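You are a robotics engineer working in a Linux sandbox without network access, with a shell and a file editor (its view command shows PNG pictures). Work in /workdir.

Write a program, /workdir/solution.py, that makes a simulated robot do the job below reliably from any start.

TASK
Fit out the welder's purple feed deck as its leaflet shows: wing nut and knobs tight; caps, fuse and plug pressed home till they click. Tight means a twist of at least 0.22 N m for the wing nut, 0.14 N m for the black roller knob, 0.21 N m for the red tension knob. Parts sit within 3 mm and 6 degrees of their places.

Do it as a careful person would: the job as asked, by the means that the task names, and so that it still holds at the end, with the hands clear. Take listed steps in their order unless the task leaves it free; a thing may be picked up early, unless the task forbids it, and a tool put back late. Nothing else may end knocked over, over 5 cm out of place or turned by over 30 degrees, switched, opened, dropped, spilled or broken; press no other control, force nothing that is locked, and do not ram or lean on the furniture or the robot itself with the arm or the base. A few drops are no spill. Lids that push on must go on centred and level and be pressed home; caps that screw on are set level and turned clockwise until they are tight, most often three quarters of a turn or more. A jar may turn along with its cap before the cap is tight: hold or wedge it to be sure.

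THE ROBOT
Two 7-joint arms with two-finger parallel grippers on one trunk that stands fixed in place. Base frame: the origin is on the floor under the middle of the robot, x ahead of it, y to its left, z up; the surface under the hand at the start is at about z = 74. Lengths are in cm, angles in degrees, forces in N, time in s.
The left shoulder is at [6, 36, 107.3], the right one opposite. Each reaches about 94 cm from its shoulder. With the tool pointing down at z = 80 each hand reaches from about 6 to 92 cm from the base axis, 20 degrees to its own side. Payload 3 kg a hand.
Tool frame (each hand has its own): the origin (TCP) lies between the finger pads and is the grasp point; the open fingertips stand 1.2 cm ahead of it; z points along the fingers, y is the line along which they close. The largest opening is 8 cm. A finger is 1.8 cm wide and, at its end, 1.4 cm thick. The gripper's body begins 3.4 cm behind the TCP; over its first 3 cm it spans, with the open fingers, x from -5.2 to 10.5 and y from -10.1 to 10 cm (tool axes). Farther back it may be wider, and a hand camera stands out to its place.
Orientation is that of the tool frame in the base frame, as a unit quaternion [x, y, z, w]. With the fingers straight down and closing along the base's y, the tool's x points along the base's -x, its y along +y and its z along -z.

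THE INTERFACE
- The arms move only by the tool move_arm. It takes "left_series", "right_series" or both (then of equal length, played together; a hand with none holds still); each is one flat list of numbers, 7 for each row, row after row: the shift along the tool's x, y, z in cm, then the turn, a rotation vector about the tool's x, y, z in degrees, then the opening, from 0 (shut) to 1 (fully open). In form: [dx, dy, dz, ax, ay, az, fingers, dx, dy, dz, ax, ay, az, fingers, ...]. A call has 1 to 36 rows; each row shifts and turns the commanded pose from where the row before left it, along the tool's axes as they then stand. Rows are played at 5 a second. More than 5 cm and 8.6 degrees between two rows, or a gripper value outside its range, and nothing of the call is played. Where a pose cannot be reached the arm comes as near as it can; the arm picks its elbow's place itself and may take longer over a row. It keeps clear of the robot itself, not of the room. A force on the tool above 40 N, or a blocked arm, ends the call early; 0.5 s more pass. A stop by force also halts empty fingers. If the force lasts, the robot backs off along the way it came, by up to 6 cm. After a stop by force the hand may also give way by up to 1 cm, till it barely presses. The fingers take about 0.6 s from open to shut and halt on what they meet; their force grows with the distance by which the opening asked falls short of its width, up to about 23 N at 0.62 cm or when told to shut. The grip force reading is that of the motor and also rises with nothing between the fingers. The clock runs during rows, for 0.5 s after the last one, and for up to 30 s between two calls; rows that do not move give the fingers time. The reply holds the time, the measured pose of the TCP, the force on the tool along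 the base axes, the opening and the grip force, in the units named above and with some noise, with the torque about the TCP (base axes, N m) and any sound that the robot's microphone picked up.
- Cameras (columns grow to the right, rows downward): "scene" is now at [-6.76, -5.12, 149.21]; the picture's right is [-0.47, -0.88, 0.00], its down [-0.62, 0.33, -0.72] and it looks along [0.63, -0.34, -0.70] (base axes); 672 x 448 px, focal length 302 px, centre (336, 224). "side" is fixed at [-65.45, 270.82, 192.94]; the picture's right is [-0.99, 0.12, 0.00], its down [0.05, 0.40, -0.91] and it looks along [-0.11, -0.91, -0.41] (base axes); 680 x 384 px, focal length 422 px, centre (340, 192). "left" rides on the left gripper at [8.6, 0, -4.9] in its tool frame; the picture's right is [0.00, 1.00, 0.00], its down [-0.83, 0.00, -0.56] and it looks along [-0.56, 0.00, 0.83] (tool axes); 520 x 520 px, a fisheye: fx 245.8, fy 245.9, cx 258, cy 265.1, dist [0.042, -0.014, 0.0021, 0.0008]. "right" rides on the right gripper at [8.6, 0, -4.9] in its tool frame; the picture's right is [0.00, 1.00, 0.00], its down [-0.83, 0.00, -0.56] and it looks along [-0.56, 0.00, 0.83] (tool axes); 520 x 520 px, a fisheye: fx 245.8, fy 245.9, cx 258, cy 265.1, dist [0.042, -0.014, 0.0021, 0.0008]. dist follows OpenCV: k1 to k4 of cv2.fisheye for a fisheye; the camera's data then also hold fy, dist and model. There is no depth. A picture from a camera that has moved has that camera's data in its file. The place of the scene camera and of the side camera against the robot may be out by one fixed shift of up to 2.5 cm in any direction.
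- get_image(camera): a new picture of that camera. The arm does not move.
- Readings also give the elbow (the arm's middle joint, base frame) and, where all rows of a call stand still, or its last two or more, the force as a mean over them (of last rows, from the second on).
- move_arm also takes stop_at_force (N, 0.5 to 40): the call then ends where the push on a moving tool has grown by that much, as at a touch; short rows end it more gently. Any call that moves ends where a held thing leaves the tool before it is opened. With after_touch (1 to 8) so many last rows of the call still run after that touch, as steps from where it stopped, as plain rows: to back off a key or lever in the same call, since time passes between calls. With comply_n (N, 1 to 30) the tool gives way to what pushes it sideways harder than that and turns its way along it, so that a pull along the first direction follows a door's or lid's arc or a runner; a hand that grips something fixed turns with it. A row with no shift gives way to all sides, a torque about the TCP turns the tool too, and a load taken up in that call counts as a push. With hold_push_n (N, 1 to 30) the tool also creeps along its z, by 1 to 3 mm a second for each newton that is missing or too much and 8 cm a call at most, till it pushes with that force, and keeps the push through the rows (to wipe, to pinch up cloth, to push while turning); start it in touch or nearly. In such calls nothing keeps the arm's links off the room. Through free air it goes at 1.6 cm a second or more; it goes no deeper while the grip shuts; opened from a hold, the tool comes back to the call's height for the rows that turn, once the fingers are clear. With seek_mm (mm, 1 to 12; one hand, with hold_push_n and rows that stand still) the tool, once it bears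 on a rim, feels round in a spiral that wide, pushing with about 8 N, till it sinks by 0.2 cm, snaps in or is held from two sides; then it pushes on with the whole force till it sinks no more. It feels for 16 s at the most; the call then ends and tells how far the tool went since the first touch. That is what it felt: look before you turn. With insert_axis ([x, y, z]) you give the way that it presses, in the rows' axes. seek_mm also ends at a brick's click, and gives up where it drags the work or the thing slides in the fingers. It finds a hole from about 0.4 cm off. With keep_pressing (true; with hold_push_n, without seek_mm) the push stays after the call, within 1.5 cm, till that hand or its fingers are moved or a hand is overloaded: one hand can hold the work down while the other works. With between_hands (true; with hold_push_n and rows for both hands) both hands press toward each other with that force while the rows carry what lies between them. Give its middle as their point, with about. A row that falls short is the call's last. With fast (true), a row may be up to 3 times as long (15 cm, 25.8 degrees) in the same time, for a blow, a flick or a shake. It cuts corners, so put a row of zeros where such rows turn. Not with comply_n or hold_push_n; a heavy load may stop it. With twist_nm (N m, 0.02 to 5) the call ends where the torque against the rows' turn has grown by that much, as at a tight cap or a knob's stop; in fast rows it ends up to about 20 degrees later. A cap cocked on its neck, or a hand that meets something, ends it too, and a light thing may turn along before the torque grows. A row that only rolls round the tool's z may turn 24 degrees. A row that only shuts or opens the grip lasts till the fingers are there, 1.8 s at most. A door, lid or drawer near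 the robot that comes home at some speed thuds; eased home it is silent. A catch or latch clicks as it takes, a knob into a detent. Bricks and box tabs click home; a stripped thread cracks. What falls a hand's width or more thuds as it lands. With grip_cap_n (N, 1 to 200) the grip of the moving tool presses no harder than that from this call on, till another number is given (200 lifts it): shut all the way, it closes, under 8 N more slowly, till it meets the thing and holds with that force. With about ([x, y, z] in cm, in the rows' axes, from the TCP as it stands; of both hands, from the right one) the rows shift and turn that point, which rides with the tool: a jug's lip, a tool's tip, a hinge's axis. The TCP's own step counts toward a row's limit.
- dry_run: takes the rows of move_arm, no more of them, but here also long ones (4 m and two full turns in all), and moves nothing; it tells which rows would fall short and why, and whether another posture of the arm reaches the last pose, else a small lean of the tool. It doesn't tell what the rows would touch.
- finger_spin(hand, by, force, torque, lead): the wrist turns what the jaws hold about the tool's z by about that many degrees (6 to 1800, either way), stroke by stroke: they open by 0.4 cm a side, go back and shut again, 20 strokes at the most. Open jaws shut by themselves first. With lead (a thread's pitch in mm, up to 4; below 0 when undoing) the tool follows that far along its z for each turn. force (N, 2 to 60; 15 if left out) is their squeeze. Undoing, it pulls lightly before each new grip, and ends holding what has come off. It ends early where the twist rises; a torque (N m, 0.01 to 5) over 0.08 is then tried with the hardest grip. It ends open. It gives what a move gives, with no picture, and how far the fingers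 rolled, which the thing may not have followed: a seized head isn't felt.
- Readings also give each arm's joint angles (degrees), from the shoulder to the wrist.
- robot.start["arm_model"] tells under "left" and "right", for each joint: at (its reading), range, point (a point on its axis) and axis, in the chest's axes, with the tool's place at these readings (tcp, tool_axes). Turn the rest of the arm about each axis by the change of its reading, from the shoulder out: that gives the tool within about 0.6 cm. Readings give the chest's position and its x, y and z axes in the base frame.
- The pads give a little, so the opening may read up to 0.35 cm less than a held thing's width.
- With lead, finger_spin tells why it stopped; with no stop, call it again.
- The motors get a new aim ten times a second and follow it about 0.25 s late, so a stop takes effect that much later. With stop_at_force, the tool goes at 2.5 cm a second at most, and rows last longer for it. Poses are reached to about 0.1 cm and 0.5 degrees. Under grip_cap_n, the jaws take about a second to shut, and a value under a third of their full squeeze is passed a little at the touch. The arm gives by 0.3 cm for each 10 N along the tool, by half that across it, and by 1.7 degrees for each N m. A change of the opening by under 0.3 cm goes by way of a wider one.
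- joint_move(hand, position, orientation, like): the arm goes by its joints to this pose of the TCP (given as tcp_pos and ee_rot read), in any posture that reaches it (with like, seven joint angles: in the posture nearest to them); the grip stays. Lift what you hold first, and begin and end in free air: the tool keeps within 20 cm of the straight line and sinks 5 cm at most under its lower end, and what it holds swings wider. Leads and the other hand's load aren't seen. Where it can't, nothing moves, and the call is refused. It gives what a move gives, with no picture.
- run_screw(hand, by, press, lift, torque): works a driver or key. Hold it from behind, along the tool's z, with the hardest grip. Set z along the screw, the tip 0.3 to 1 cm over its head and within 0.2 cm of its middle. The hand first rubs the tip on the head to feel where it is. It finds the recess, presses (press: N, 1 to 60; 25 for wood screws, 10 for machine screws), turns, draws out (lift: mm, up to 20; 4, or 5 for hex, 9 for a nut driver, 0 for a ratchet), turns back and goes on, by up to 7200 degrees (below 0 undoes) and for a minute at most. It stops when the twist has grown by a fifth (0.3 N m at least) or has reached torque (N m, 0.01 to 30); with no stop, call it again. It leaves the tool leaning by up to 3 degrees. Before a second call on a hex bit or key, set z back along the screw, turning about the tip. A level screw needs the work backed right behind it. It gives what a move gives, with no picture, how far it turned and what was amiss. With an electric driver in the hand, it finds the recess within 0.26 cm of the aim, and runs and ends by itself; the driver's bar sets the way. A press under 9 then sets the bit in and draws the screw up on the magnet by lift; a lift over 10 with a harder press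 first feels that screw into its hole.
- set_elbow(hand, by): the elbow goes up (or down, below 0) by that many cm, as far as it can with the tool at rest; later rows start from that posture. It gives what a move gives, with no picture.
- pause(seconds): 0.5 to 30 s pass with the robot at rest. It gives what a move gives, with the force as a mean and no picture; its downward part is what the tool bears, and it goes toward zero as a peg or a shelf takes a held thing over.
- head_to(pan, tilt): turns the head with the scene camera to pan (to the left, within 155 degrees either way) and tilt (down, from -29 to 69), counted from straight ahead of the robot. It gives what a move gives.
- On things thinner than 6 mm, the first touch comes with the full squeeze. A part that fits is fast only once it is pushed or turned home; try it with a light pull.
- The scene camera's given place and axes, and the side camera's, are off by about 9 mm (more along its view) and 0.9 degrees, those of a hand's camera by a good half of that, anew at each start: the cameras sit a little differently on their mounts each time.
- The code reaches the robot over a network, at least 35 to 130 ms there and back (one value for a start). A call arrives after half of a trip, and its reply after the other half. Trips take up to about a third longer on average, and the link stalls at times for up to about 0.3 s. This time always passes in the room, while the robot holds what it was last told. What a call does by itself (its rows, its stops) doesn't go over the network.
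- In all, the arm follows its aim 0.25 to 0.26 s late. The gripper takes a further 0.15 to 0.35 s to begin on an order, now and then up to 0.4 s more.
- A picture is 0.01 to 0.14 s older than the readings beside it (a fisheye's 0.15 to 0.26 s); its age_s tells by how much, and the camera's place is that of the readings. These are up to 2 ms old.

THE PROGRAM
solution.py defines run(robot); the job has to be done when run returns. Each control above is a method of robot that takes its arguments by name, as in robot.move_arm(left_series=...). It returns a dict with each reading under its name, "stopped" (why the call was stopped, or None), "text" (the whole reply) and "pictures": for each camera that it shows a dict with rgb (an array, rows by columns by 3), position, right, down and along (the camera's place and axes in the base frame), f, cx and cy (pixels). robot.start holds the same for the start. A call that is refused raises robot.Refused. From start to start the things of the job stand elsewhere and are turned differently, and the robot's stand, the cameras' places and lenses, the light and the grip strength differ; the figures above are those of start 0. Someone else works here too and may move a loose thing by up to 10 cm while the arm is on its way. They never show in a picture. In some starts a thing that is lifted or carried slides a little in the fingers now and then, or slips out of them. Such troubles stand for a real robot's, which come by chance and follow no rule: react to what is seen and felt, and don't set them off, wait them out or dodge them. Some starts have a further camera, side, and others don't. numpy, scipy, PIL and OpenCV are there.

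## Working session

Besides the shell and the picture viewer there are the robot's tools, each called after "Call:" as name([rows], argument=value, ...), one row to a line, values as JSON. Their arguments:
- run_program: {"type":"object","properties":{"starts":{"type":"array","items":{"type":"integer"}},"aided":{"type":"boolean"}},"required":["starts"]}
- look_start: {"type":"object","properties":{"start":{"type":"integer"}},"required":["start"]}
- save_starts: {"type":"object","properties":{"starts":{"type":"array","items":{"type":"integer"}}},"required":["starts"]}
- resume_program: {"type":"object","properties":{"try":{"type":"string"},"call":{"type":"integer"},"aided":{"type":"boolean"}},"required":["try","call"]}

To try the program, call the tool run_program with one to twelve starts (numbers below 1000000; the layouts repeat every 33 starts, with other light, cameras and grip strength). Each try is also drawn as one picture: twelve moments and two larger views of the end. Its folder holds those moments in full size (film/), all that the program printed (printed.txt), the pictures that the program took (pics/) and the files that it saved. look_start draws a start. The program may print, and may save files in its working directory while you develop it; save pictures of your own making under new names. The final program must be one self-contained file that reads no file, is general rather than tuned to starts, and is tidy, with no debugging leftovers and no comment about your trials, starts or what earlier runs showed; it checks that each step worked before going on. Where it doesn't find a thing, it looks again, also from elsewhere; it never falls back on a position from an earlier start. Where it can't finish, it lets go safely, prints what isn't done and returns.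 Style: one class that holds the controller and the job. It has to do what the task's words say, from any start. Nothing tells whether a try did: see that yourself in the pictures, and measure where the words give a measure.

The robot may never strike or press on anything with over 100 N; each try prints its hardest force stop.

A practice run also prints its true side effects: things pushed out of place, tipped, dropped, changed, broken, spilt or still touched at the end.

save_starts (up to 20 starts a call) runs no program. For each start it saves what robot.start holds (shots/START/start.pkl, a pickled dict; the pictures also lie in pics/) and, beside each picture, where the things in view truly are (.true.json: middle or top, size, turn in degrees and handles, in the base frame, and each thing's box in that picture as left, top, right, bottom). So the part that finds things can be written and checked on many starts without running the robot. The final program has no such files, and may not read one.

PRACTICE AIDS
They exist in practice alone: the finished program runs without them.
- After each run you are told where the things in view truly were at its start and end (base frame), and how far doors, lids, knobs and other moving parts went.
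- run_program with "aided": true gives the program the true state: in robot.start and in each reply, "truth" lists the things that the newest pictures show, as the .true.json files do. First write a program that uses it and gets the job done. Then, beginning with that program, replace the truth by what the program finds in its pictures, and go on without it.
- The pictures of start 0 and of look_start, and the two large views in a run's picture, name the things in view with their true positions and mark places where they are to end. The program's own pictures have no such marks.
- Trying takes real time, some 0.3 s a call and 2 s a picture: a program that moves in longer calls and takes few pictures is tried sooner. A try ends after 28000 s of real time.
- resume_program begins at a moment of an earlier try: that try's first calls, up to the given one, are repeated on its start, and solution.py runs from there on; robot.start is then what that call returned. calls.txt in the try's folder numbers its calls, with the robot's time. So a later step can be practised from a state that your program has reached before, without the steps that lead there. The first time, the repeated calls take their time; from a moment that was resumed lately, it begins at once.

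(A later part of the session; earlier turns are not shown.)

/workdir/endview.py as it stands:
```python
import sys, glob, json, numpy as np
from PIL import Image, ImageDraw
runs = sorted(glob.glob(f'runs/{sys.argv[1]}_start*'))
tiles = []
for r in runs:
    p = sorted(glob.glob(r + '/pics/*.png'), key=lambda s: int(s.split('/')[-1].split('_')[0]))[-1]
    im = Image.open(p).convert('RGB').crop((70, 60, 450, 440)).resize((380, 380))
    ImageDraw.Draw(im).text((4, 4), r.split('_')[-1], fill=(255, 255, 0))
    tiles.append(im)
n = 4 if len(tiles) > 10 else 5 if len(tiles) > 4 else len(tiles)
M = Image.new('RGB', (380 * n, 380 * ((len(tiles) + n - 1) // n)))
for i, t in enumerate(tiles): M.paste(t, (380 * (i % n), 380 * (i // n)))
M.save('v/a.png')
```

Call:
run_program(starts=[216,167,169,172,173,174,175,176,177,178,179,180], aided=false)

```text
start 216: the program ran to its end; ended at 1397 s after 846 calls; force stops 0; side effects: none; picture: runs/061_start216/film.png
truly, at the start (base frame, cm): brake washer middle [53.2, -1.5, 75.5], turned -90.0 degrees; blue wire spool middle [59.3, -5.5, 79.5], turned -90.0 degrees; spool washer middle [52.8, -7.4, 75.5], turned -87.0 degrees; spool collar middle [73.3, -17.8, 74.7], turned -56.0 degrees; drive roller middle [43.7, -42.7, 74.6], turned 137.0 degrees; inlet guide middle [92.5, -55.2, 75.6], turned 11.0 degrees; outlet guide middle [55.2, -55.0, 75.6], turned 78.0 degrees; pressure arm middle [74.2, -34.9, 75.3], turned 85.0 degrees; idler bearing middle [60.8, -61.7, 74.4], turned -122.0 degrees; wing nut middle [70.6, -11.4, 75.2], turned -85.0 degrees; black roller knob middle [38.7, -52.3, 74.9], turned -15.0 degrees; yellow bearing cap middle [62.1, -56.6, 74.6], turned 141.0 degrees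; green pivot cap middle [65.3, -49.1, 74.6], turned 175.0 degrees; red tension knob middle [69.5, -64.6, 75.3], turned 67.0 degrees; orange fuse middle [59.5, -50.8, 75.3], turned -153.0 degrees; polarity plug middle [40.9, -57.9, 75.8], turned 18.0 degrees
truly, at the end (base frame, cm): blue wire spool middle [60.2, -22.8, 82.4], turned 1.0 degrees; spool washer middle [60.2, -22.8, 84.8], turned -12.0 degrees; spool collar middle [60.2, -22.8, 85.7], turned -27.0 degrees; drive roller middle [58.4, -38.5, 80.6], turned -180.0 degrees; inlet guide middle [60.0, -34.6, 79.6], turned 90.0 degrees; outlet guide middle [60.0, -42.4, 79.6], turned 90.0 degrees; pressure arm middle [61.9, -38.5, 80.5], turned -90.0 degrees; idler bearing middle [61.3, -38.5, 80.6], turned -62.0 degrees; wing nut middle [60.2, -22.8, 87.6], turned 163.0 degrees; black roller knob middle [58.5, -38.5, 82.1], turned 96.0 degrees; yellow bearing cap middle [61.3, -38.5, 81.8], turned 157.0 degrees; green pivot cap middle [62.5, -33.5, 80.9], turned -50.0 degrees; red tension knob middle [62.4, -43.5, 81.5], turned -92.0 degrees; orange fuse middle [53.3, -34.8, 79.3], turned -90.0 degrees; polarity plug middle [53.2, -41.4, 80.0], turned 90.0 degrees; stop pin middle [52.7, 21.0, 76.9], turned -90.0 degrees
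All parts are fitted.

start 167: the program ran to its end; ended at 1428 s after 845 calls; force stops 0; side effects: none; picture: runs/061_start167/film.png
truly, at the start (base frame, cm): brake washer middle [68.2, 8.5, 75.5], turned -90.0 degrees; blue wire spool middle [74.3, 4.5, 79.5], turned -90.0 degrees; spool washer middle [67.9, 2.3, 75.5], turned -86.0 degrees; spool collar middle [89.2, -13.9, 74.7], turned 138.0 degrees; drive roller middle [88.8, -40.0, 74.6], turned 89.0 degrees; inlet guide middle [76.2, -38.1, 75.6], turned 178.0 degrees; outlet guide middle [72.7, -50.9, 75.6], turned 34.0 degrees; pressure arm middle [62.0, -50.9, 75.3], turned 109.0 degrees; idler bearing middle [84.6, -44.5, 74.4], turned 176.0 degrees; wing nut middle [53.2, -19.0, 75.2], turned -101.0 degrees; black roller knob middle [89.9, -29.0, 74.9], turned -57.0 degrees; yellow bearing cap middle [53.7, -27.2, 74.6], turned -174.0 degrees; green pivot cap middle [69.5, -44.5, 74.6], turned 120.0 degrees; red tension knob middle [78.1, -42.3, 75.3], turned -115.0 degrees; orange fuse middle [83.0, -48.8, 75.3], turned -79.0 degrees; polarity plug middle [61.4, -18.4, 75.8], turned -121.0 degrees
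truly, at the end (base frame, cm): blue wire spool middle [75.2, -12.8, 82.4], turned 3.0 degrees; spool collar middle [75.2, -12.8, 85.7], turned -41.0 degrees; drive roller middle [73.5, -28.5, 80.6], turned 91.0 degrees; inlet guide middle [75.0, -24.6, 79.6], turned -90.0 degrees; outlet guide middle [75.0, -32.4, 79.6], turned 90.0 degrees; pressure arm middle [77.0, -28.5, 80.5], turned -90.0 degrees; wing nut middle [75.2, -12.8, 87.6], turned -26.0 degrees; black roller knob middle [73.5, -28.5, 82.1], turned 2.0 degrees; yellow bearing cap middle [76.3, -28.5, 81.7], turned -159.0 degrees; green pivot cap middle [77.5, -23.5, 81.0], turned 150.0 degrees; red tension knob middle [77.5, -33.5, 81.5], turned 23.0 degrees; orange fuse middle [68.3, -24.8, 79.3], turned 90.0 degrees; polarity plug middle [68.3, -31.4, 80.0], turned -90.0 degrees
Trying again: the right hand finds no way to the place of the collar.
All parts are fitted.

start 169: the program ran to its end; ended at 1440 s after 894 calls; force stops 0; side effects: none; picture: runs/061_start169/film.png
truly, at the start (base frame, cm): brake washer middle [58.2, 3.5, 75.5], turned -90.0 degrees; blue wire spool middle [64.3, -0.5, 79.5], turned -90.0 degrees; spool washer middle [57.6, -3.7, 75.5], turned -92.0 degrees; spool collar middle [74.1, -4.4, 74.7], turned -118.0 degrees; drive roller middle [45.3, -48.5, 74.6], turned 13.0 degrees; inlet guide middle [67.8, -53.9, 75.6], turned -70.0 degrees; outlet guide middle [80.7, -33.4, 75.6], turned -108.0 degrees; pressure arm middle [86.2, -58.5, 75.3], turned -25.0 degrees; idler bearing middle [81.3, -26.8, 74.4], turned -16.0 degrees; wing nut middle [81.1, -9.1, 75.2], turned -99.0 degrees; black roller knob middle [74.3, -48.8, 74.9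], turned -17.0 degrees; yellow bearing cap middle [63.5, -49.6, 74.6], turned -82.0 degrees; green pivot cap middle [80.9, -40.5, 74.6], turned 169.0 degrees; red tension knob middle [45.7, -22.5, 75.3], turned 101.0 degrees; orange fuse middle [74.9, -43.4, 75.3], turned 90.0 degrees; polarity plug middle [59.4, -45.9, 75.8], turned 53.0 degrees
truly, at the end (base frame, cm): blue wire spool middle [65.2, -17.8, 82.4], turned 2.0 degrees; spool washer middle [65.2, -17.8, 84.8], turned 13.0 degrees; spool collar middle [65.1, -17.8, 85.7], turned -103.0 degrees; drive roller middle [63.4, -33.5, 80.6], turned 0.0 degrees; inlet guide middle [64.9, -29.6, 79.6], turned 90.0 degrees; outlet guide middle [64.9, -37.4, 79.6], turned 89.0 degrees; pressure arm middle [66.9, -33.5, 80.5], turned -90.0 degrees; wing nut middle [65.2, -17.8, 87.6], turned -24.0 degrees; black roller knob middle [63.4, -33.5, 82.1], turned 88.0 degrees; green pivot cap middle [67.4, -28.5, 80.9], turned -150.0 degrees; red tension knob middle [67.4, -38.5, 81.5], turned -152.0 degrees; orange fuse middle [58.2, -29.8, 79.3], turned -90.0 degrees; polarity plug middle [58.2, -36.4, 80.0], turned 90.0 degrees; stop pin middle [57.7, 26.0, 76.9], turned -90.0 degrees; stop pin middle [57.7, 20.8, 76.9], turned -90.0 degrees; stop pin middle [62.9, 26.0, 76.9], turned -90.0 degrees
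All parts are fitted.

start 172: the program ran to its end; ended at 1744 s after 962 calls; force stops 0; side effects: none; picture: runs/061_start172/film.png
truly, at the start (base frame, cm): brake washer middle [52.8, 8.1, 75.5], turned -89.0 degrees; blue wire spool middle [59.3, 4.5, 79.5], turned -90.0 degrees; spool washer middle [53.3, 2.2, 75.5], turned -90.0 degrees; spool collar middle [75.2, -28.4, 74.7], turned 46.0 degrees; drive roller middle [42.5, -17.5, 74.6], turned 156.0 degrees; inlet guide middle [75.6, -45.6, 75.6], turned -86.0 degrees; outlet guide middle [83.0, -56.7, 75.6], turned -113.0 degrees; pressure arm middle [38.9, -26.7, 75.3], turned 3.0 degrees; idler bearing middle [73.5, -35.9, 74.4], turned -45.0 degrees; wing nut middle [78.5, 4.5, 75.2], turned 54.0 degrees; black roller knob middle [41.0, -43.2, 74.9], turned -140.0 degrees; yellow bearing cap middle [65.0, -58.1, 74.6], turned 12.0 degrees; green pivot cap middle [47.0, -53.4, 74.6], turned -77.0 degrees; red tension knob middle [54.1, -44.9, 75.3], turned -102.0 degrees; orange fuse middle [46.4, -38.3, 75.3], turned 123.0 degrees; polarity plug middle [78.3, -51.1, 75.8], turned -177.0 degrees
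truly, at the end (base frame, cm): blue wire spool middle [60.2, -12.8, 82.4], turned 3.0 degrees; spool washer middle [60.2, -12.8, 84.8], turned -15.0 degrees; spool collar middle [60.2, -12.8, 85.7], turned 61.0 degrees; drive roller middle [58.5, -28.5, 80.6], turned -180.0 degrees; inlet guide middle [60.0, -24.6, 79.6], turned 90.0 degrees; outlet guide middle [60.0, -32.4, 79.6], turned 90.0 degrees; pressure arm middle [62.0, -28.5, 80.5], turned -90.0 degrees; idler bearing middle [65.7, -31.0, 78.4], turned -47.0 degrees; wing nut middle [60.2, -12.8, 87.6], turned -20.0 degrees; black roller knob middle [58.5, -28.5, 82.1], turned -29.0 degrees; green pivot cap middle [47.0, -53.4, 74.6], turned -77.0 degrees; red tension knob middle [54.1, -44.9, 75.3], turned -102.0 degrees; orange fuse middle [46.4, -38.3, 75.3], turned 123.0 degrees; polarity plug middle [78.3, -51.1, 75.8], turned -177.0 degrees; stop pin middle [52.7, 31.0, 76.9], turned -90.0 degrees; stop pin middle [52.7, 25.8, 76.9], turned -90.0 degrees
Trying again: the fingers did not close on the wing nut.
Trying again: the idler bearing slipped out of the fingers.
Giving up: the idler bearing is not to be found. Not done: idler bearing, green cap, yellow cap, red knob, fuse, plug.

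start 173: the program ran to its end; ended at 1455 s after 923 calls; force stops 0; side effects: none; picture: runs/061_start173/film.png
truly, at the start (base frame, cm): brake washer middle [58.2, -1.5, 75.5], turned -90.0 degrees; blue wire spool middle [64.3, -5.5, 79.5], turned -90.0 degrees; spool washer middle [58.2, -9.0, 75.5], turned -90.0 degrees; spool collar middle [80.2, -26.5, 74.7], turned 58.0 degrees; drive roller middle [49.4, -47.0, 74.6], turned -44.0 degrees; inlet guide middle [81.9, -63.9, 75.6], turned -9.0 degrees; outlet guide middle [42.0, -52.5, 75.6], turned -35.0 degrees; pressure arm middle [69.2, -61.4, 75.3], turned 104.0 degrees; idler bearing middle [81.7, -47.6, 74.4], turned 121.0 degrees; wing nut middle [77.7, -34.0, 75.2], turned 120.0 degrees; black roller knob middle [80.9, -42.6, 74.9], turned 89.0 degrees; yellow bearing cap middle [63.6, -60.3, 74.6], turned -71.0 degrees; green pivot cap middle [60.3, -50.4, 74.6], turned 112.0 degrees; red tension knob middle [56.1, -57.0, 75.3], turned -60.0 degrees; orange fuse middle [76.9, -65.7, 75.3], turned -22.0 degrees; polarity plug middle [71.5, -48.2, 75.8], turned -162.0 degrees
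truly, at the end (base frame, cm): blue wire spool middle [65.2, -22.8, 82.4], turned -1.0 degrees; spool washer middle [65.2, -22.7, 84.8], turned -12.0 degrees; spool collar middle [65.2, -22.8, 85.7], turned 58.0 degrees; drive roller middle [63.5, -38.5, 80.6], turned 0.0 degrees; inlet guide middle [65.0, -34.6, 79.6], turned -90.0 degrees; outlet guide middle [65.0, -42.4, 79.6], turned 90.0 degrees; pressure arm middle [67.0, -38.5, 80.5], turned -90.0 degrees; wing nut middle [65.2, -22.8, 87.6], turned -15.0 degrees; black roller knob middle [63.5, -38.5, 82.1], turned -166.0 degrees; yellow bearing cap middle [66.3, -38.5, 81.8], turned -11.0 degrees; green pivot cap middle [67.5, -33.5, 80.9], turned 98.0 degrees; red tension knob middle [67.5, -43.5, 81.5], turned 96.0 degrees; orange fuse middle [58.3, -34.8, 79.3], turned 90.0 degrees; polarity plug middle [58.3, -41.4, 80.0], turned -90.0 degrees; stop pin middle [57.7, 21.0, 76.9], turned -90.0 degrees
All parts are fitted.

start 174: the program ran to its end; ended at 1456 s after 889 calls; force stops 1, the hardest at 40 N; side effects: none; picture: runs/061_start174/film.png
truly, at the start (base frame, cm): brake washer middle [53.2, 8.5, 75.5], turned -90.0 degrees; blue wire spool middle [59.3, 4.5, 79.5], turned -90.0 degrees; spool washer middle [53.2, 1.7, 75.5], turned -88.0 degrees; spool collar middle [46.8, -15.7, 74.7], turned -38.0 degrees; drive roller middle [39.9, -29.0, 74.6], turned 162.0 degrees; inlet guide middle [71.8, -10.2, 75.6], turned 73.0 degrees; outlet guide middle [86.9, -41.4, 75.6], turned -69.0 degrees; pressure arm middle [70.3, -48.5, 75.3], turned -101.0 degrees; idler bearing middle [41.9, -16.0, 74.4], turned -177.0 degrees; wing nut middle [73.3, 3.3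, 75.2], turned -118.0 degrees; black roller knob middle [68.8, -38.9, 74.9], turned 69.0 degrees; yellow bearing cap middle [71.4, -23.8, 74.6], turned 125.0 degrees; green pivot cap middle [94.3, -40.7, 74.6], turned 109.0 degrees; red tension knob middle [72.6, -16.5, 75.3], turned -36.0 degrees; orange fuse middle [44.7, -31.3, 75.3], turned -70.0 degrees; polarity plug middle [76.2, -28.0, 75.8], turned -81.0 degrees
truly, at the end (base frame, cm): blue wire spool middle [60.2, -12.8, 82.4], turned 2.0 degrees; spool washer middle [60.2, -12.8, 84.8], turned -13.0 degrees; spool collar middle [60.2, -12.8, 85.7], turned -24.0 degrees; drive roller middle [58.4, -28.5, 80.6], turned 90.0 degrees; inlet guide middle [60.0, -24.6, 79.6], turned -90.0 degrees; outlet guide middle [59.9, -32.4, 79.6], turned -90.0 degrees; pressure arm middle [61.9, -28.5, 80.5], turned -90.0 degrees; idler bearing middle [61.3, -28.5, 80.6], turned -176.0 degrees; wing nut middle [60.2, -12.8, 87.6], turned -18.0 degrees; black roller knob middle [58.5, -28.5, 82.1], turned -171.0 degrees; green pivot cap middle [62.5, -23.5, 80.9], turned -70.0 degrees; red tension knob middle [62.4, -33.5, 81.5], turned 63.0 degrees; orange fuse middle [53.3, -24.8, 79.3], turned 90.0 degrees; polarity plug middle [53.2, -31.4, 80.0], turned -90.0 degrees; stop pin middle [52.7, 31.0, 76.9], turned -90.0 degrees; stop pin middle [52.7, 25.8, 76.9], turned -90.0 degrees
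Trying again: the drive roller is not where it was.
Trying again: the left hand finds no way to the place of the drive roller.
All parts are fitted.

start 175: the program ran to its end; ended at 1614 s after 963 calls; force stops 0; side effects: none; picture: runs/061_start175/film.png
truly, at the start (base frame, cm): brake washer middle [63.2, 8.6, 75.5], turned -92.0 degrees; blue wire spool middle [69.3, 4.5, 79.5], turned -90.0 degrees; spool washer middle [62.7, 0.6, 75.5], turned -90.0 degrees; spool collar middle [54.5, -11.2, 74.7], turned 35.0 degrees; drive roller middle [55.2, -32.9, 74.6], turned 26.0 degrees; inlet guide middle [71.1, -53.8, 75.6], turned -121.0 degrees; outlet guide middle [67.1, -48.2, 75.6], turned 137.0 degrees; pressure arm middle [81.8, -33.7, 75.3], turned -87.0 degrees; idler bearing middle [72.2, -39.8, 74.4], turned 142.0 degrees; wing nut middle [48.0, -8.6, 75.2], turned 110.0 degrees; black roller knob middle [44.5, -41.1, 74.9], turned -59.0 degrees; yellow bearing cap middle [65.5, -53.9, 74.6], turned 8.0 degrees; red tension knob middle [85.7, -44.5, 75.3], turned 154.0 degrees; orange fuse middle [81.6, -53.2, 75.3], turned -26.0 degrees; polarity plug middle [93.7, -45.3, 75.8], turned 116.0 degrees; stop pin middle [62.7, 20.6, 76.9], turned -90.0 degrees
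truly, at the end (base frame, cm): blue wire spool middle [70.2, -12.8, 82.4], turned 4.0 degrees; spool washer middle [70.2, -12.8, 84.8], turned -135.0 degrees; spool collar middle [70.2, -12.8, 85.7], turned 50.0 degrees; drive roller middle [68.5, -28.4, 80.6], turned 0.0 degrees; inlet guide middle [70.0, -24.6, 79.6], turned 90.0 degrees; outlet guide middle [70.0, -32.4, 79.6], turned -90.0 degrees; pressure arm middle [72.0, -28.5, 80.5], turned -90.0 degrees; idler bearing middle [71.4, -28.5, 80.6], turned -173.0 degrees; wing nut middle [70.2, -12.8, 87.6], turned -19.0 degrees; black roller knob middle [68.5, -28.5, 82.1], turned 45.0 degrees; yellow bearing cap middle [71.3, -28.5, 81.7], turned 38.0 degrees; green pivot cap middle [72.5, -23.5, 81.0], turned -132.0 degrees; red tension knob middle [72.5, -33.5, 81.5], turned 173.0 degrees; orange fuse middle [63.3, -24.8, 79.3], turned 90.0 degrees; polarity plug middle [63.3, -31.3, 80.0], turned -90.0 degrees; stop pin middle [62.7, 31.0, 76.9], turned -90.0 degrees
Trying again: the black knob is not where it was.
All parts are fitted.

start 176: the program ran to its end; ended at 1448 s after 923 calls; force stops 0; side effects: none; picture: runs/061_start176/film.png
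truly, at the start (base frame, cm): brake washer middle [53.2, 8.5, 75.5], turned -90.0 degrees; blue wire spool middle [59.3, 4.5, 79.5], turned -90.0 degrees; spool washer middle [53.5, 1.7, 75.5], turned -93.0 degrees; spool collar middle [73.1, -21.7, 74.7], turned 58.0 degrees; drive roller middle [36.8, -51.5, 74.6], turned 178.0 degrees; inlet guide middle [36.5, -33.3, 75.6], turned -166.0 degrees; outlet guide middle [72.6, -50.6, 75.6], turned 163.0 degrees; pressure arm middle [75.1, -35.3, 75.3], turned -86.0 degrees; idler bearing middle [84.0, -45.3, 74.4], turned 152.0 degrees; wing nut middle [69.5, 9.6, 75.2], turned 110.0 degrees; black roller knob middle [58.3, -49.4, 74.9], turned 51.0 degrees; yellow bearing cap middle [46.1, -44.9, 74.6], turned -171.0 degrees; green pivot cap middle [67.5, -46.3, 74.6], turned -128.0 degrees; red tension knob middle [81.7, -35.4, 75.3], turned 117.0 degrees; orange fuse middle [46.5, -40.5, 75.3], turned -40.0 degrees; polarity plug middle [40.8, -28.6, 75.8], turned -179.0 degrees
truly, at the end (base frame, cm): blue wire spool middle [60.2, -12.7, 82.4], turned 4.0 degrees; spool washer middle [60.2, -12.8, 84.8], turned -18.0 degrees; spool collar middle [60.2, -12.8, 85.7], turned 72.0 degrees; drive roller middle [58.5, -28.5, 80.6], turned 89.0 degrees; inlet guide middle [60.0, -24.6, 79.6], turned -90.0 degrees; outlet guide middle [60.0, -32.4, 79.6], turned 90.0 degrees; pressure arm middle [62.0, -28.5, 80.5], turned -90.0 degrees; wing nut middle [60.2, -12.8, 87.6], turned -15.0 degrees; black roller knob middle [58.5, -28.5, 82.1], turned 120.0 degrees; green pivot cap middle [62.5, -23.5, 80.9], turned -83.0 degrees; red tension knob middle [62.5, -33.5, 81.5], turned -143.0 degrees; orange fuse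 middle [53.3, -24.8, 79.3], turned 90.0 degrees; polarity plug middle [53.3, -31.4, 80.0], turned -90.0 degrees; stop pin middle [52.7, 31.0, 76.9], turned -90.0 degrees; stop pin middle [52.7, 25.8, 76.9], turned -90.0 degrees; stop pin middle [57.9, 31.0, 76.9], turned -90.0 degrees
Trying again: the right hand finds no way to the drive roller.
Trying again: the red knob is not where it was.
All parts are fitted.

start 177: the program ran to its end; ended at 1501 s after 899 calls; force stops 0; side effects: none; picture: runs/061_start177/film.png
truly, at the start (base frame, cm): brake washer middle [58.2, 13.5, 75.5], turned -90.0 degrees; blue wire spool middle [64.3, 9.5, 79.5], turned -90.0 degrees; spool washer middle [58.7, 6.5, 75.5], turned -90.0 degrees; spool collar middle [51.9, 4.7, 74.7], turned -49.0 degrees; drive roller middle [57.3, -34.3, 74.6], turned -11.0 degrees; inlet guide middle [57.7, -50.3, 75.6], turned -6.0 degrees; outlet guide middle [82.5, -39.9, 75.6], turned -96.0 degrees; pressure arm middle [48.6, -19.5, 75.3], turned -78.0 degrees; idler bearing middle [82.3, -13.2, 74.4], turned -144.0 degrees; wing nut middle [80.8, 8.0, 75.2], turned 48.0 degrees; black roller knob middle [76.3, -40.3, 74.9], turned -167.0 degrees; yellow bearing cap middle [68.9, -38.1, 74.6], turned 9.0 degrees; green pivot cap middle [70.9, -50.1, 74.6], turned -100.0 degrees; red tension knob middle [75.3, -47.6, 75.3], turned -71.0 degrees; orange fuse middle [76.4, -30.5, 75.3], turned 76.0 degrees; polarity plug middle [63.9, -35.1, 75.8], turned 67.0 degrees
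truly, at the end (base frame, cm): blue wire spool middle [65.2, -7.8, 82.4], turned 0.0 degrees; spool washer middle [65.2, -7.8, 84.8], turned -76.0 degrees; spool collar middle [65.2, -7.8, 85.7], turned -34.0 degrees; drive roller middle [63.5, -23.5, 80.6], turned -90.0 degrees; inlet guide middle [64.9, -19.6, 79.6], turned -90.0 degrees; outlet guide middle [64.9, -27.4, 79.6], turned 89.0 degrees; pressure arm middle [67.0, -23.5, 80.5], turned -90.0 degrees; wing nut middle [65.2, -7.8, 87.6], turned 153.0 degrees; black roller knob middle [63.5, -23.5, 82.1], turned -66.0 degrees; green pivot cap middle [67.5, -18.5, 80.9], turned 45.0 degrees; red tension knob middle [67.4, -28.5, 81.5], turned 113.0 degrees; orange fuse middle [58.3, -19.8, 79.3], turned -90.0 degrees; polarity plug middle [58.3, -26.3, 80.0], turned 90.0 degrees; stop pin middle [57.7, 36.0, 76.9], turned -90.0 degrees; stop pin middle [57.7, 30.8, 76.9], turned -90.0 degrees; stop pin middle [57.7, 25.6, 76.9], turned -90.0 degrees
All parts are fitted.

start 178: the program ran to its end; ended at 1448 s after 899 calls; force stops 1, the hardest at 40 N; side effects: none; picture: runs/061_start178/film.png
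truly, at the start (base frame, cm): brake washer middle [53.2, 13.5, 75.5], turned -90.0 degrees; blue wire spool middle [59.3, 9.5, 79.5], turned -90.0 degrees; spool washer middle [53.1, 5.8, 75.5], turned -94.0 degrees; spool collar middle [67.2, 4.8, 74.7], turned -48.0 degrees; drive roller middle [47.3, -34.9, 74.6], turned 157.0 degrees; inlet guide middle [47.1, -16.6, 75.6], turned -42.0 degrees; outlet guide middle [72.8, -35.9, 75.6], turned -117.0 degrees; pressure arm middle [64.8, -46.5, 75.3], turned 108.0 degrees; idler bearing middle [50.9, -51.8, 74.4], turned 101.0 degrees; wing nut middle [73.7, 4.7, 75.2], turned -27.0 degrees; black roller knob middle [41.7, -21.7, 74.9], turned 96.0 degrees; yellow bearing cap middle [54.2, -39.2, 74.6], turned 65.0 degrees; green pivot cap middle [70.9, -41.8, 74.6], turned 169.0 degrees; red tension knob middle [73.3, -46.9, 75.3], turned -126.0 degrees; orange fuse middle [74.8, -42.0, 75.3], turned -129.0 degrees; polarity plug middle [37.1, -37.7, 75.8], turned -56.0 degrees
truly, at the end (base frame, cm): blue wire spool middle [60.2, -7.7, 82.4], turned 10.0 degrees; spool washer middle [60.2, -7.8, 84.8], turned -15.0 degrees; spool collar middle [60.2, -7.8, 85.7], turned -32.0 degrees; drive roller middle [58.5, -23.5, 80.6], turned 180.0 degrees; inlet guide middle [60.0, -19.6, 79.6], turned 90.0 degrees; outlet guide middle [59.9, -27.4, 79.6], turned -90.0 degrees; pressure arm middle [62.0, -23.5, 80.5], turned -90.0 degrees; wing nut middle [60.2, -7.8, 87.6], turned 154.0 degrees; black roller knob middle [58.5, -23.5, 82.1], turned -158.0 degrees; yellow bearing cap middle [61.3, -23.5, 81.7], turned 50.0 degrees; green pivot cap middle [62.5, -18.5, 80.9], turned -148.0 degrees; red tension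 knob middle [62.5, -28.5, 81.5], turned 42.0 degrees; orange fuse middle [53.3, -19.8, 79.3], turned -90.0 degrees; polarity plug middle [53.3, -26.4, 80.0], turned 90.0 degrees; stop pin middle [52.7, 36.0, 76.9], turned -90.0 degrees; stop pin middle [52.7, 30.8, 76.9], turned -90.0 degrees
Trying again: the spool slipped out of the fingers.
Trying again: the spool washer slipped out of the fingers.
Trying again: the right hand finds no way to the place of the collar.
Trying again: the drive roller slipped out of the fingers.
All parts are fitted.

start 179: the program ran to its end; ended at 1562 s after 982 calls; force stops 0; side effects: none; picture: runs/061_start179/film.png
truly, at the start (base frame, cm): brake washer middle [53.2, 8.5, 75.5], turned -90.0 degrees; blue wire spool middle [59.3, 4.5, 79.5], turned -90.0 degrees; spool washer middle [52.8, 0.7, 75.5], turned -91.0 degrees; spool collar middle [75.1, 3.0, 74.7], turned -179.0 degrees; drive roller middle [73.8, -49.4, 74.6], turned 128.0 degrees; inlet guide middle [73.3, -55.3, 75.6], turned -126.0 degrees; outlet guide middle [61.7, -54.0, 75.6], turned -26.0 degrees; pressure arm middle [71.1, -41.1, 75.3], turned 177.0 degrees; idler bearing middle [79.7, -50.0, 74.4], turned 166.0 degrees; wing nut middle [72.3, 11.8, 75.2], turned -138.0 degrees; black roller knob middle [46.9, -21.1, 74.9], turned 170.0 degrees; green pivot cap middle [35.4, -32.4, 74.6], turned -140.0 degrees; red tension knob middle [51.9, -42.8, 75.3], turned -70.0 degrees; orange fuse middle [60.5, -49.6, 75.3], turned -55.0 degrees; polarity plug middle [59.7, -44.3, 75.8], turned 21.0 degrees; stop pin middle [52.7, 20.6, 76.9], turned -90.0 degrees
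truly, at the end (base frame, cm): blue wire spool middle [60.2, -12.8, 82.4], turned 4.0 degrees; spool washer middle [60.2, -12.8, 84.8], turned -136.0 degrees; spool collar middle [60.2, -12.8, 85.7], turned -164.0 degrees; drive roller middle [58.5, -28.5, 80.6], turned -179.0 degrees; inlet guide middle [60.0, -24.6, 79.6], turned -90.0 degrees; outlet guide middle [60.0, -32.4, 79.6], turned -90.0 degrees; pressure arm middle [62.0, -28.5, 80.5], turned -90.0 degrees; wing nut middle [60.2, -12.8, 87.6], turned 166.0 degrees; black roller knob middle [58.5, -28.5, 82.1], turned -85.0 degrees; green pivot cap middle [62.5, -23.5, 80.9], turned 100.0 degrees; red tension knob middle [62.5, -33.5, 81.5], turned 36.0 degrees; orange fuse middle [53.3, -24.8, 79.3], turned 90.0 degrees; polarity plug middle [53.3, -31.4, 80.0], turned 90.0 degrees; stop pin middle [52.7, 31.0, 76.9], turned -90.0 degrees; stop pin middle [52.7, 25.8, 76.9], turned -90.0 degrees; stop pin middle [57.9, 31.0, 76.9], turned -90.0 degrees
Trying again: the wing nut is not where it was.
All parts are fitted.

start 180: the program ran to its end; ended at 1327 s after 836 calls; force stops 0; side effects: none; picture: runs/061_start180/film.png
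truly, at the start (base frame, cm): brake washer middle [53.2, 8.5, 75.5], turned -90.0 degrees; blue wire spool middle [59.3, 4.5, 79.5], turned -90.0 degrees; spool washer middle [53.5, 1.0, 75.5], turned -95.0 degrees; spool collar middle [37.5, -11.2, 74.7], turned 57.0 degrees; drive roller middle [47.5, -15.6, 74.6], turned -57.0 degrees; inlet guide middle [43.0, -27.2, 75.6], turned 138.0 degrees; outlet guide middle [60.0, -54.7, 75.6], turned -152.0 degrees; pressure arm middle [55.2, -44.9, 75.3], turned -92.0 degrees; idler bearing middle [77.6, -33.7, 74.4], turned -67.0 degrees; wing nut middle [74.8, 0.2, 75.2], turned 6.0 degrees; black roller knob middle [67.1, -42.8, 74.9], turned -45.0 degrees; yellow bearing cap middle [73.4, -31.2, 74.6], turned 151.0 degrees; green pivot cap middle [68.4, -51.0, 74.6], turned 70.0 degrees; red tension knob middle [63.7, -49.2, 75.3], turned -81.0 degrees; orange fuse middle [80.8, -42.6, 75.3], turned -83.0 degrees; polarity plug middle [73.1, -46.1, 75.8], turned -128.0 degrees
truly, at the end (base frame, cm): blue wire spool middle [60.2, -12.7, 82.4], turned 3.0 degrees; spool washer middle [60.2, -12.8, 84.8], turned -141.0 degrees; spool collar middle [60.2, -12.7, 85.7], turned 71.0 degrees; drive roller middle [58.5, -28.5, 80.6], turned -89.0 degrees; inlet guide middle [60.0, -24.6, 79.6], turned -90.0 degrees; outlet guide middle [60.0, -32.4, 79.6], turned 90.0 degrees; pressure arm middle [62.0, -28.5, 80.5], turned -90.0 degrees; wing nut middle [60.2, -12.8, 87.6], turned 159.0 degrees; black roller knob middle [58.5, -28.5, 82.1], turned 64.0 degrees; yellow bearing cap middle [61.3, -28.4, 81.8], turned 166.0 degrees; green pivot cap middle [62.5, -23.5, 80.9], turned 175.0 degrees; red tension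 knob middle [62.5, -33.5, 81.5], turned 6.0 degrees; orange fuse middle [53.3, -24.8, 79.3], turned 90.0 degrees; polarity plug middle [53.3, -31.4, 80.0], turned -90.0 degrees; stop pin middle [52.7, 31.0, 76.9], turned -90.0 degrees; stop pin middle [52.7, 25.8, 76.9], turned -90.0 degrees
All parts are fitted.
```

```bash
cd /workdir; cmp solution.py v/final_e.py && echo same; python3 endview.py 061; ls runs/061_start172 runs/061_start172/pics | head -20; ls runs/061_start172/pics | wc -l
```

```text
same
runs/061_start172:
calls.txt
film
film.png
pics
printed.txt
solution.py

runs/061_start172/pics:
000_left.json
000_left.png
000_right.json
000_right.png
000_scene.json
000_scene.png
000_side.json
000_side.png
002_right.json
002_right.png
004_left.json
324
```

View /workdir/v/a.png

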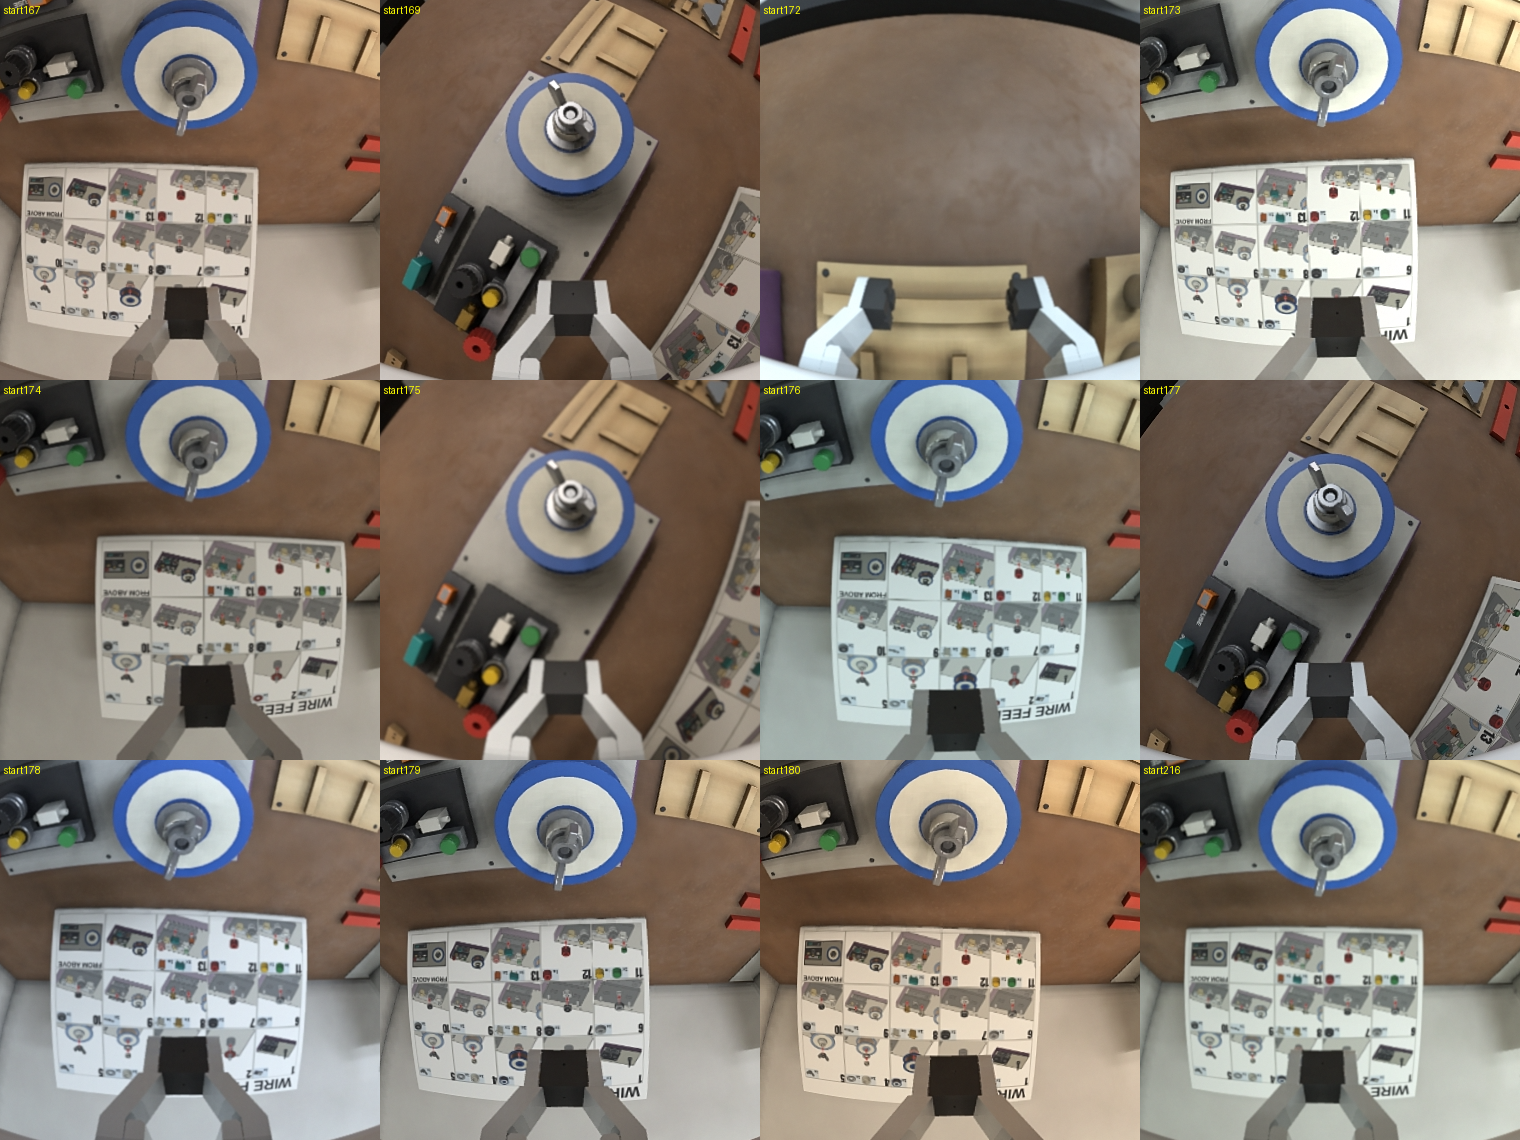

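View /workdir/runs/061_start172/film.png

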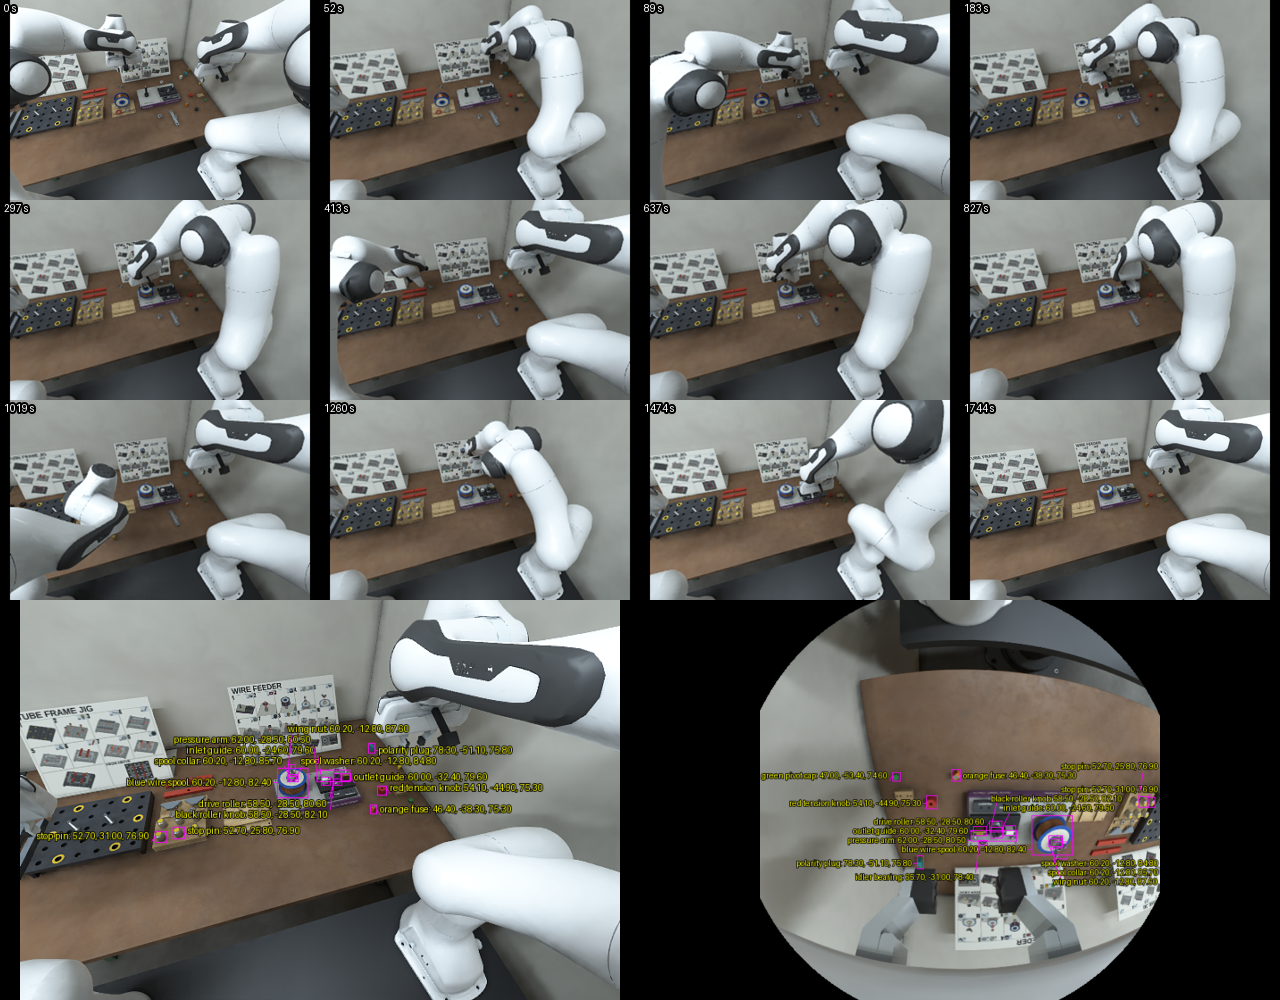

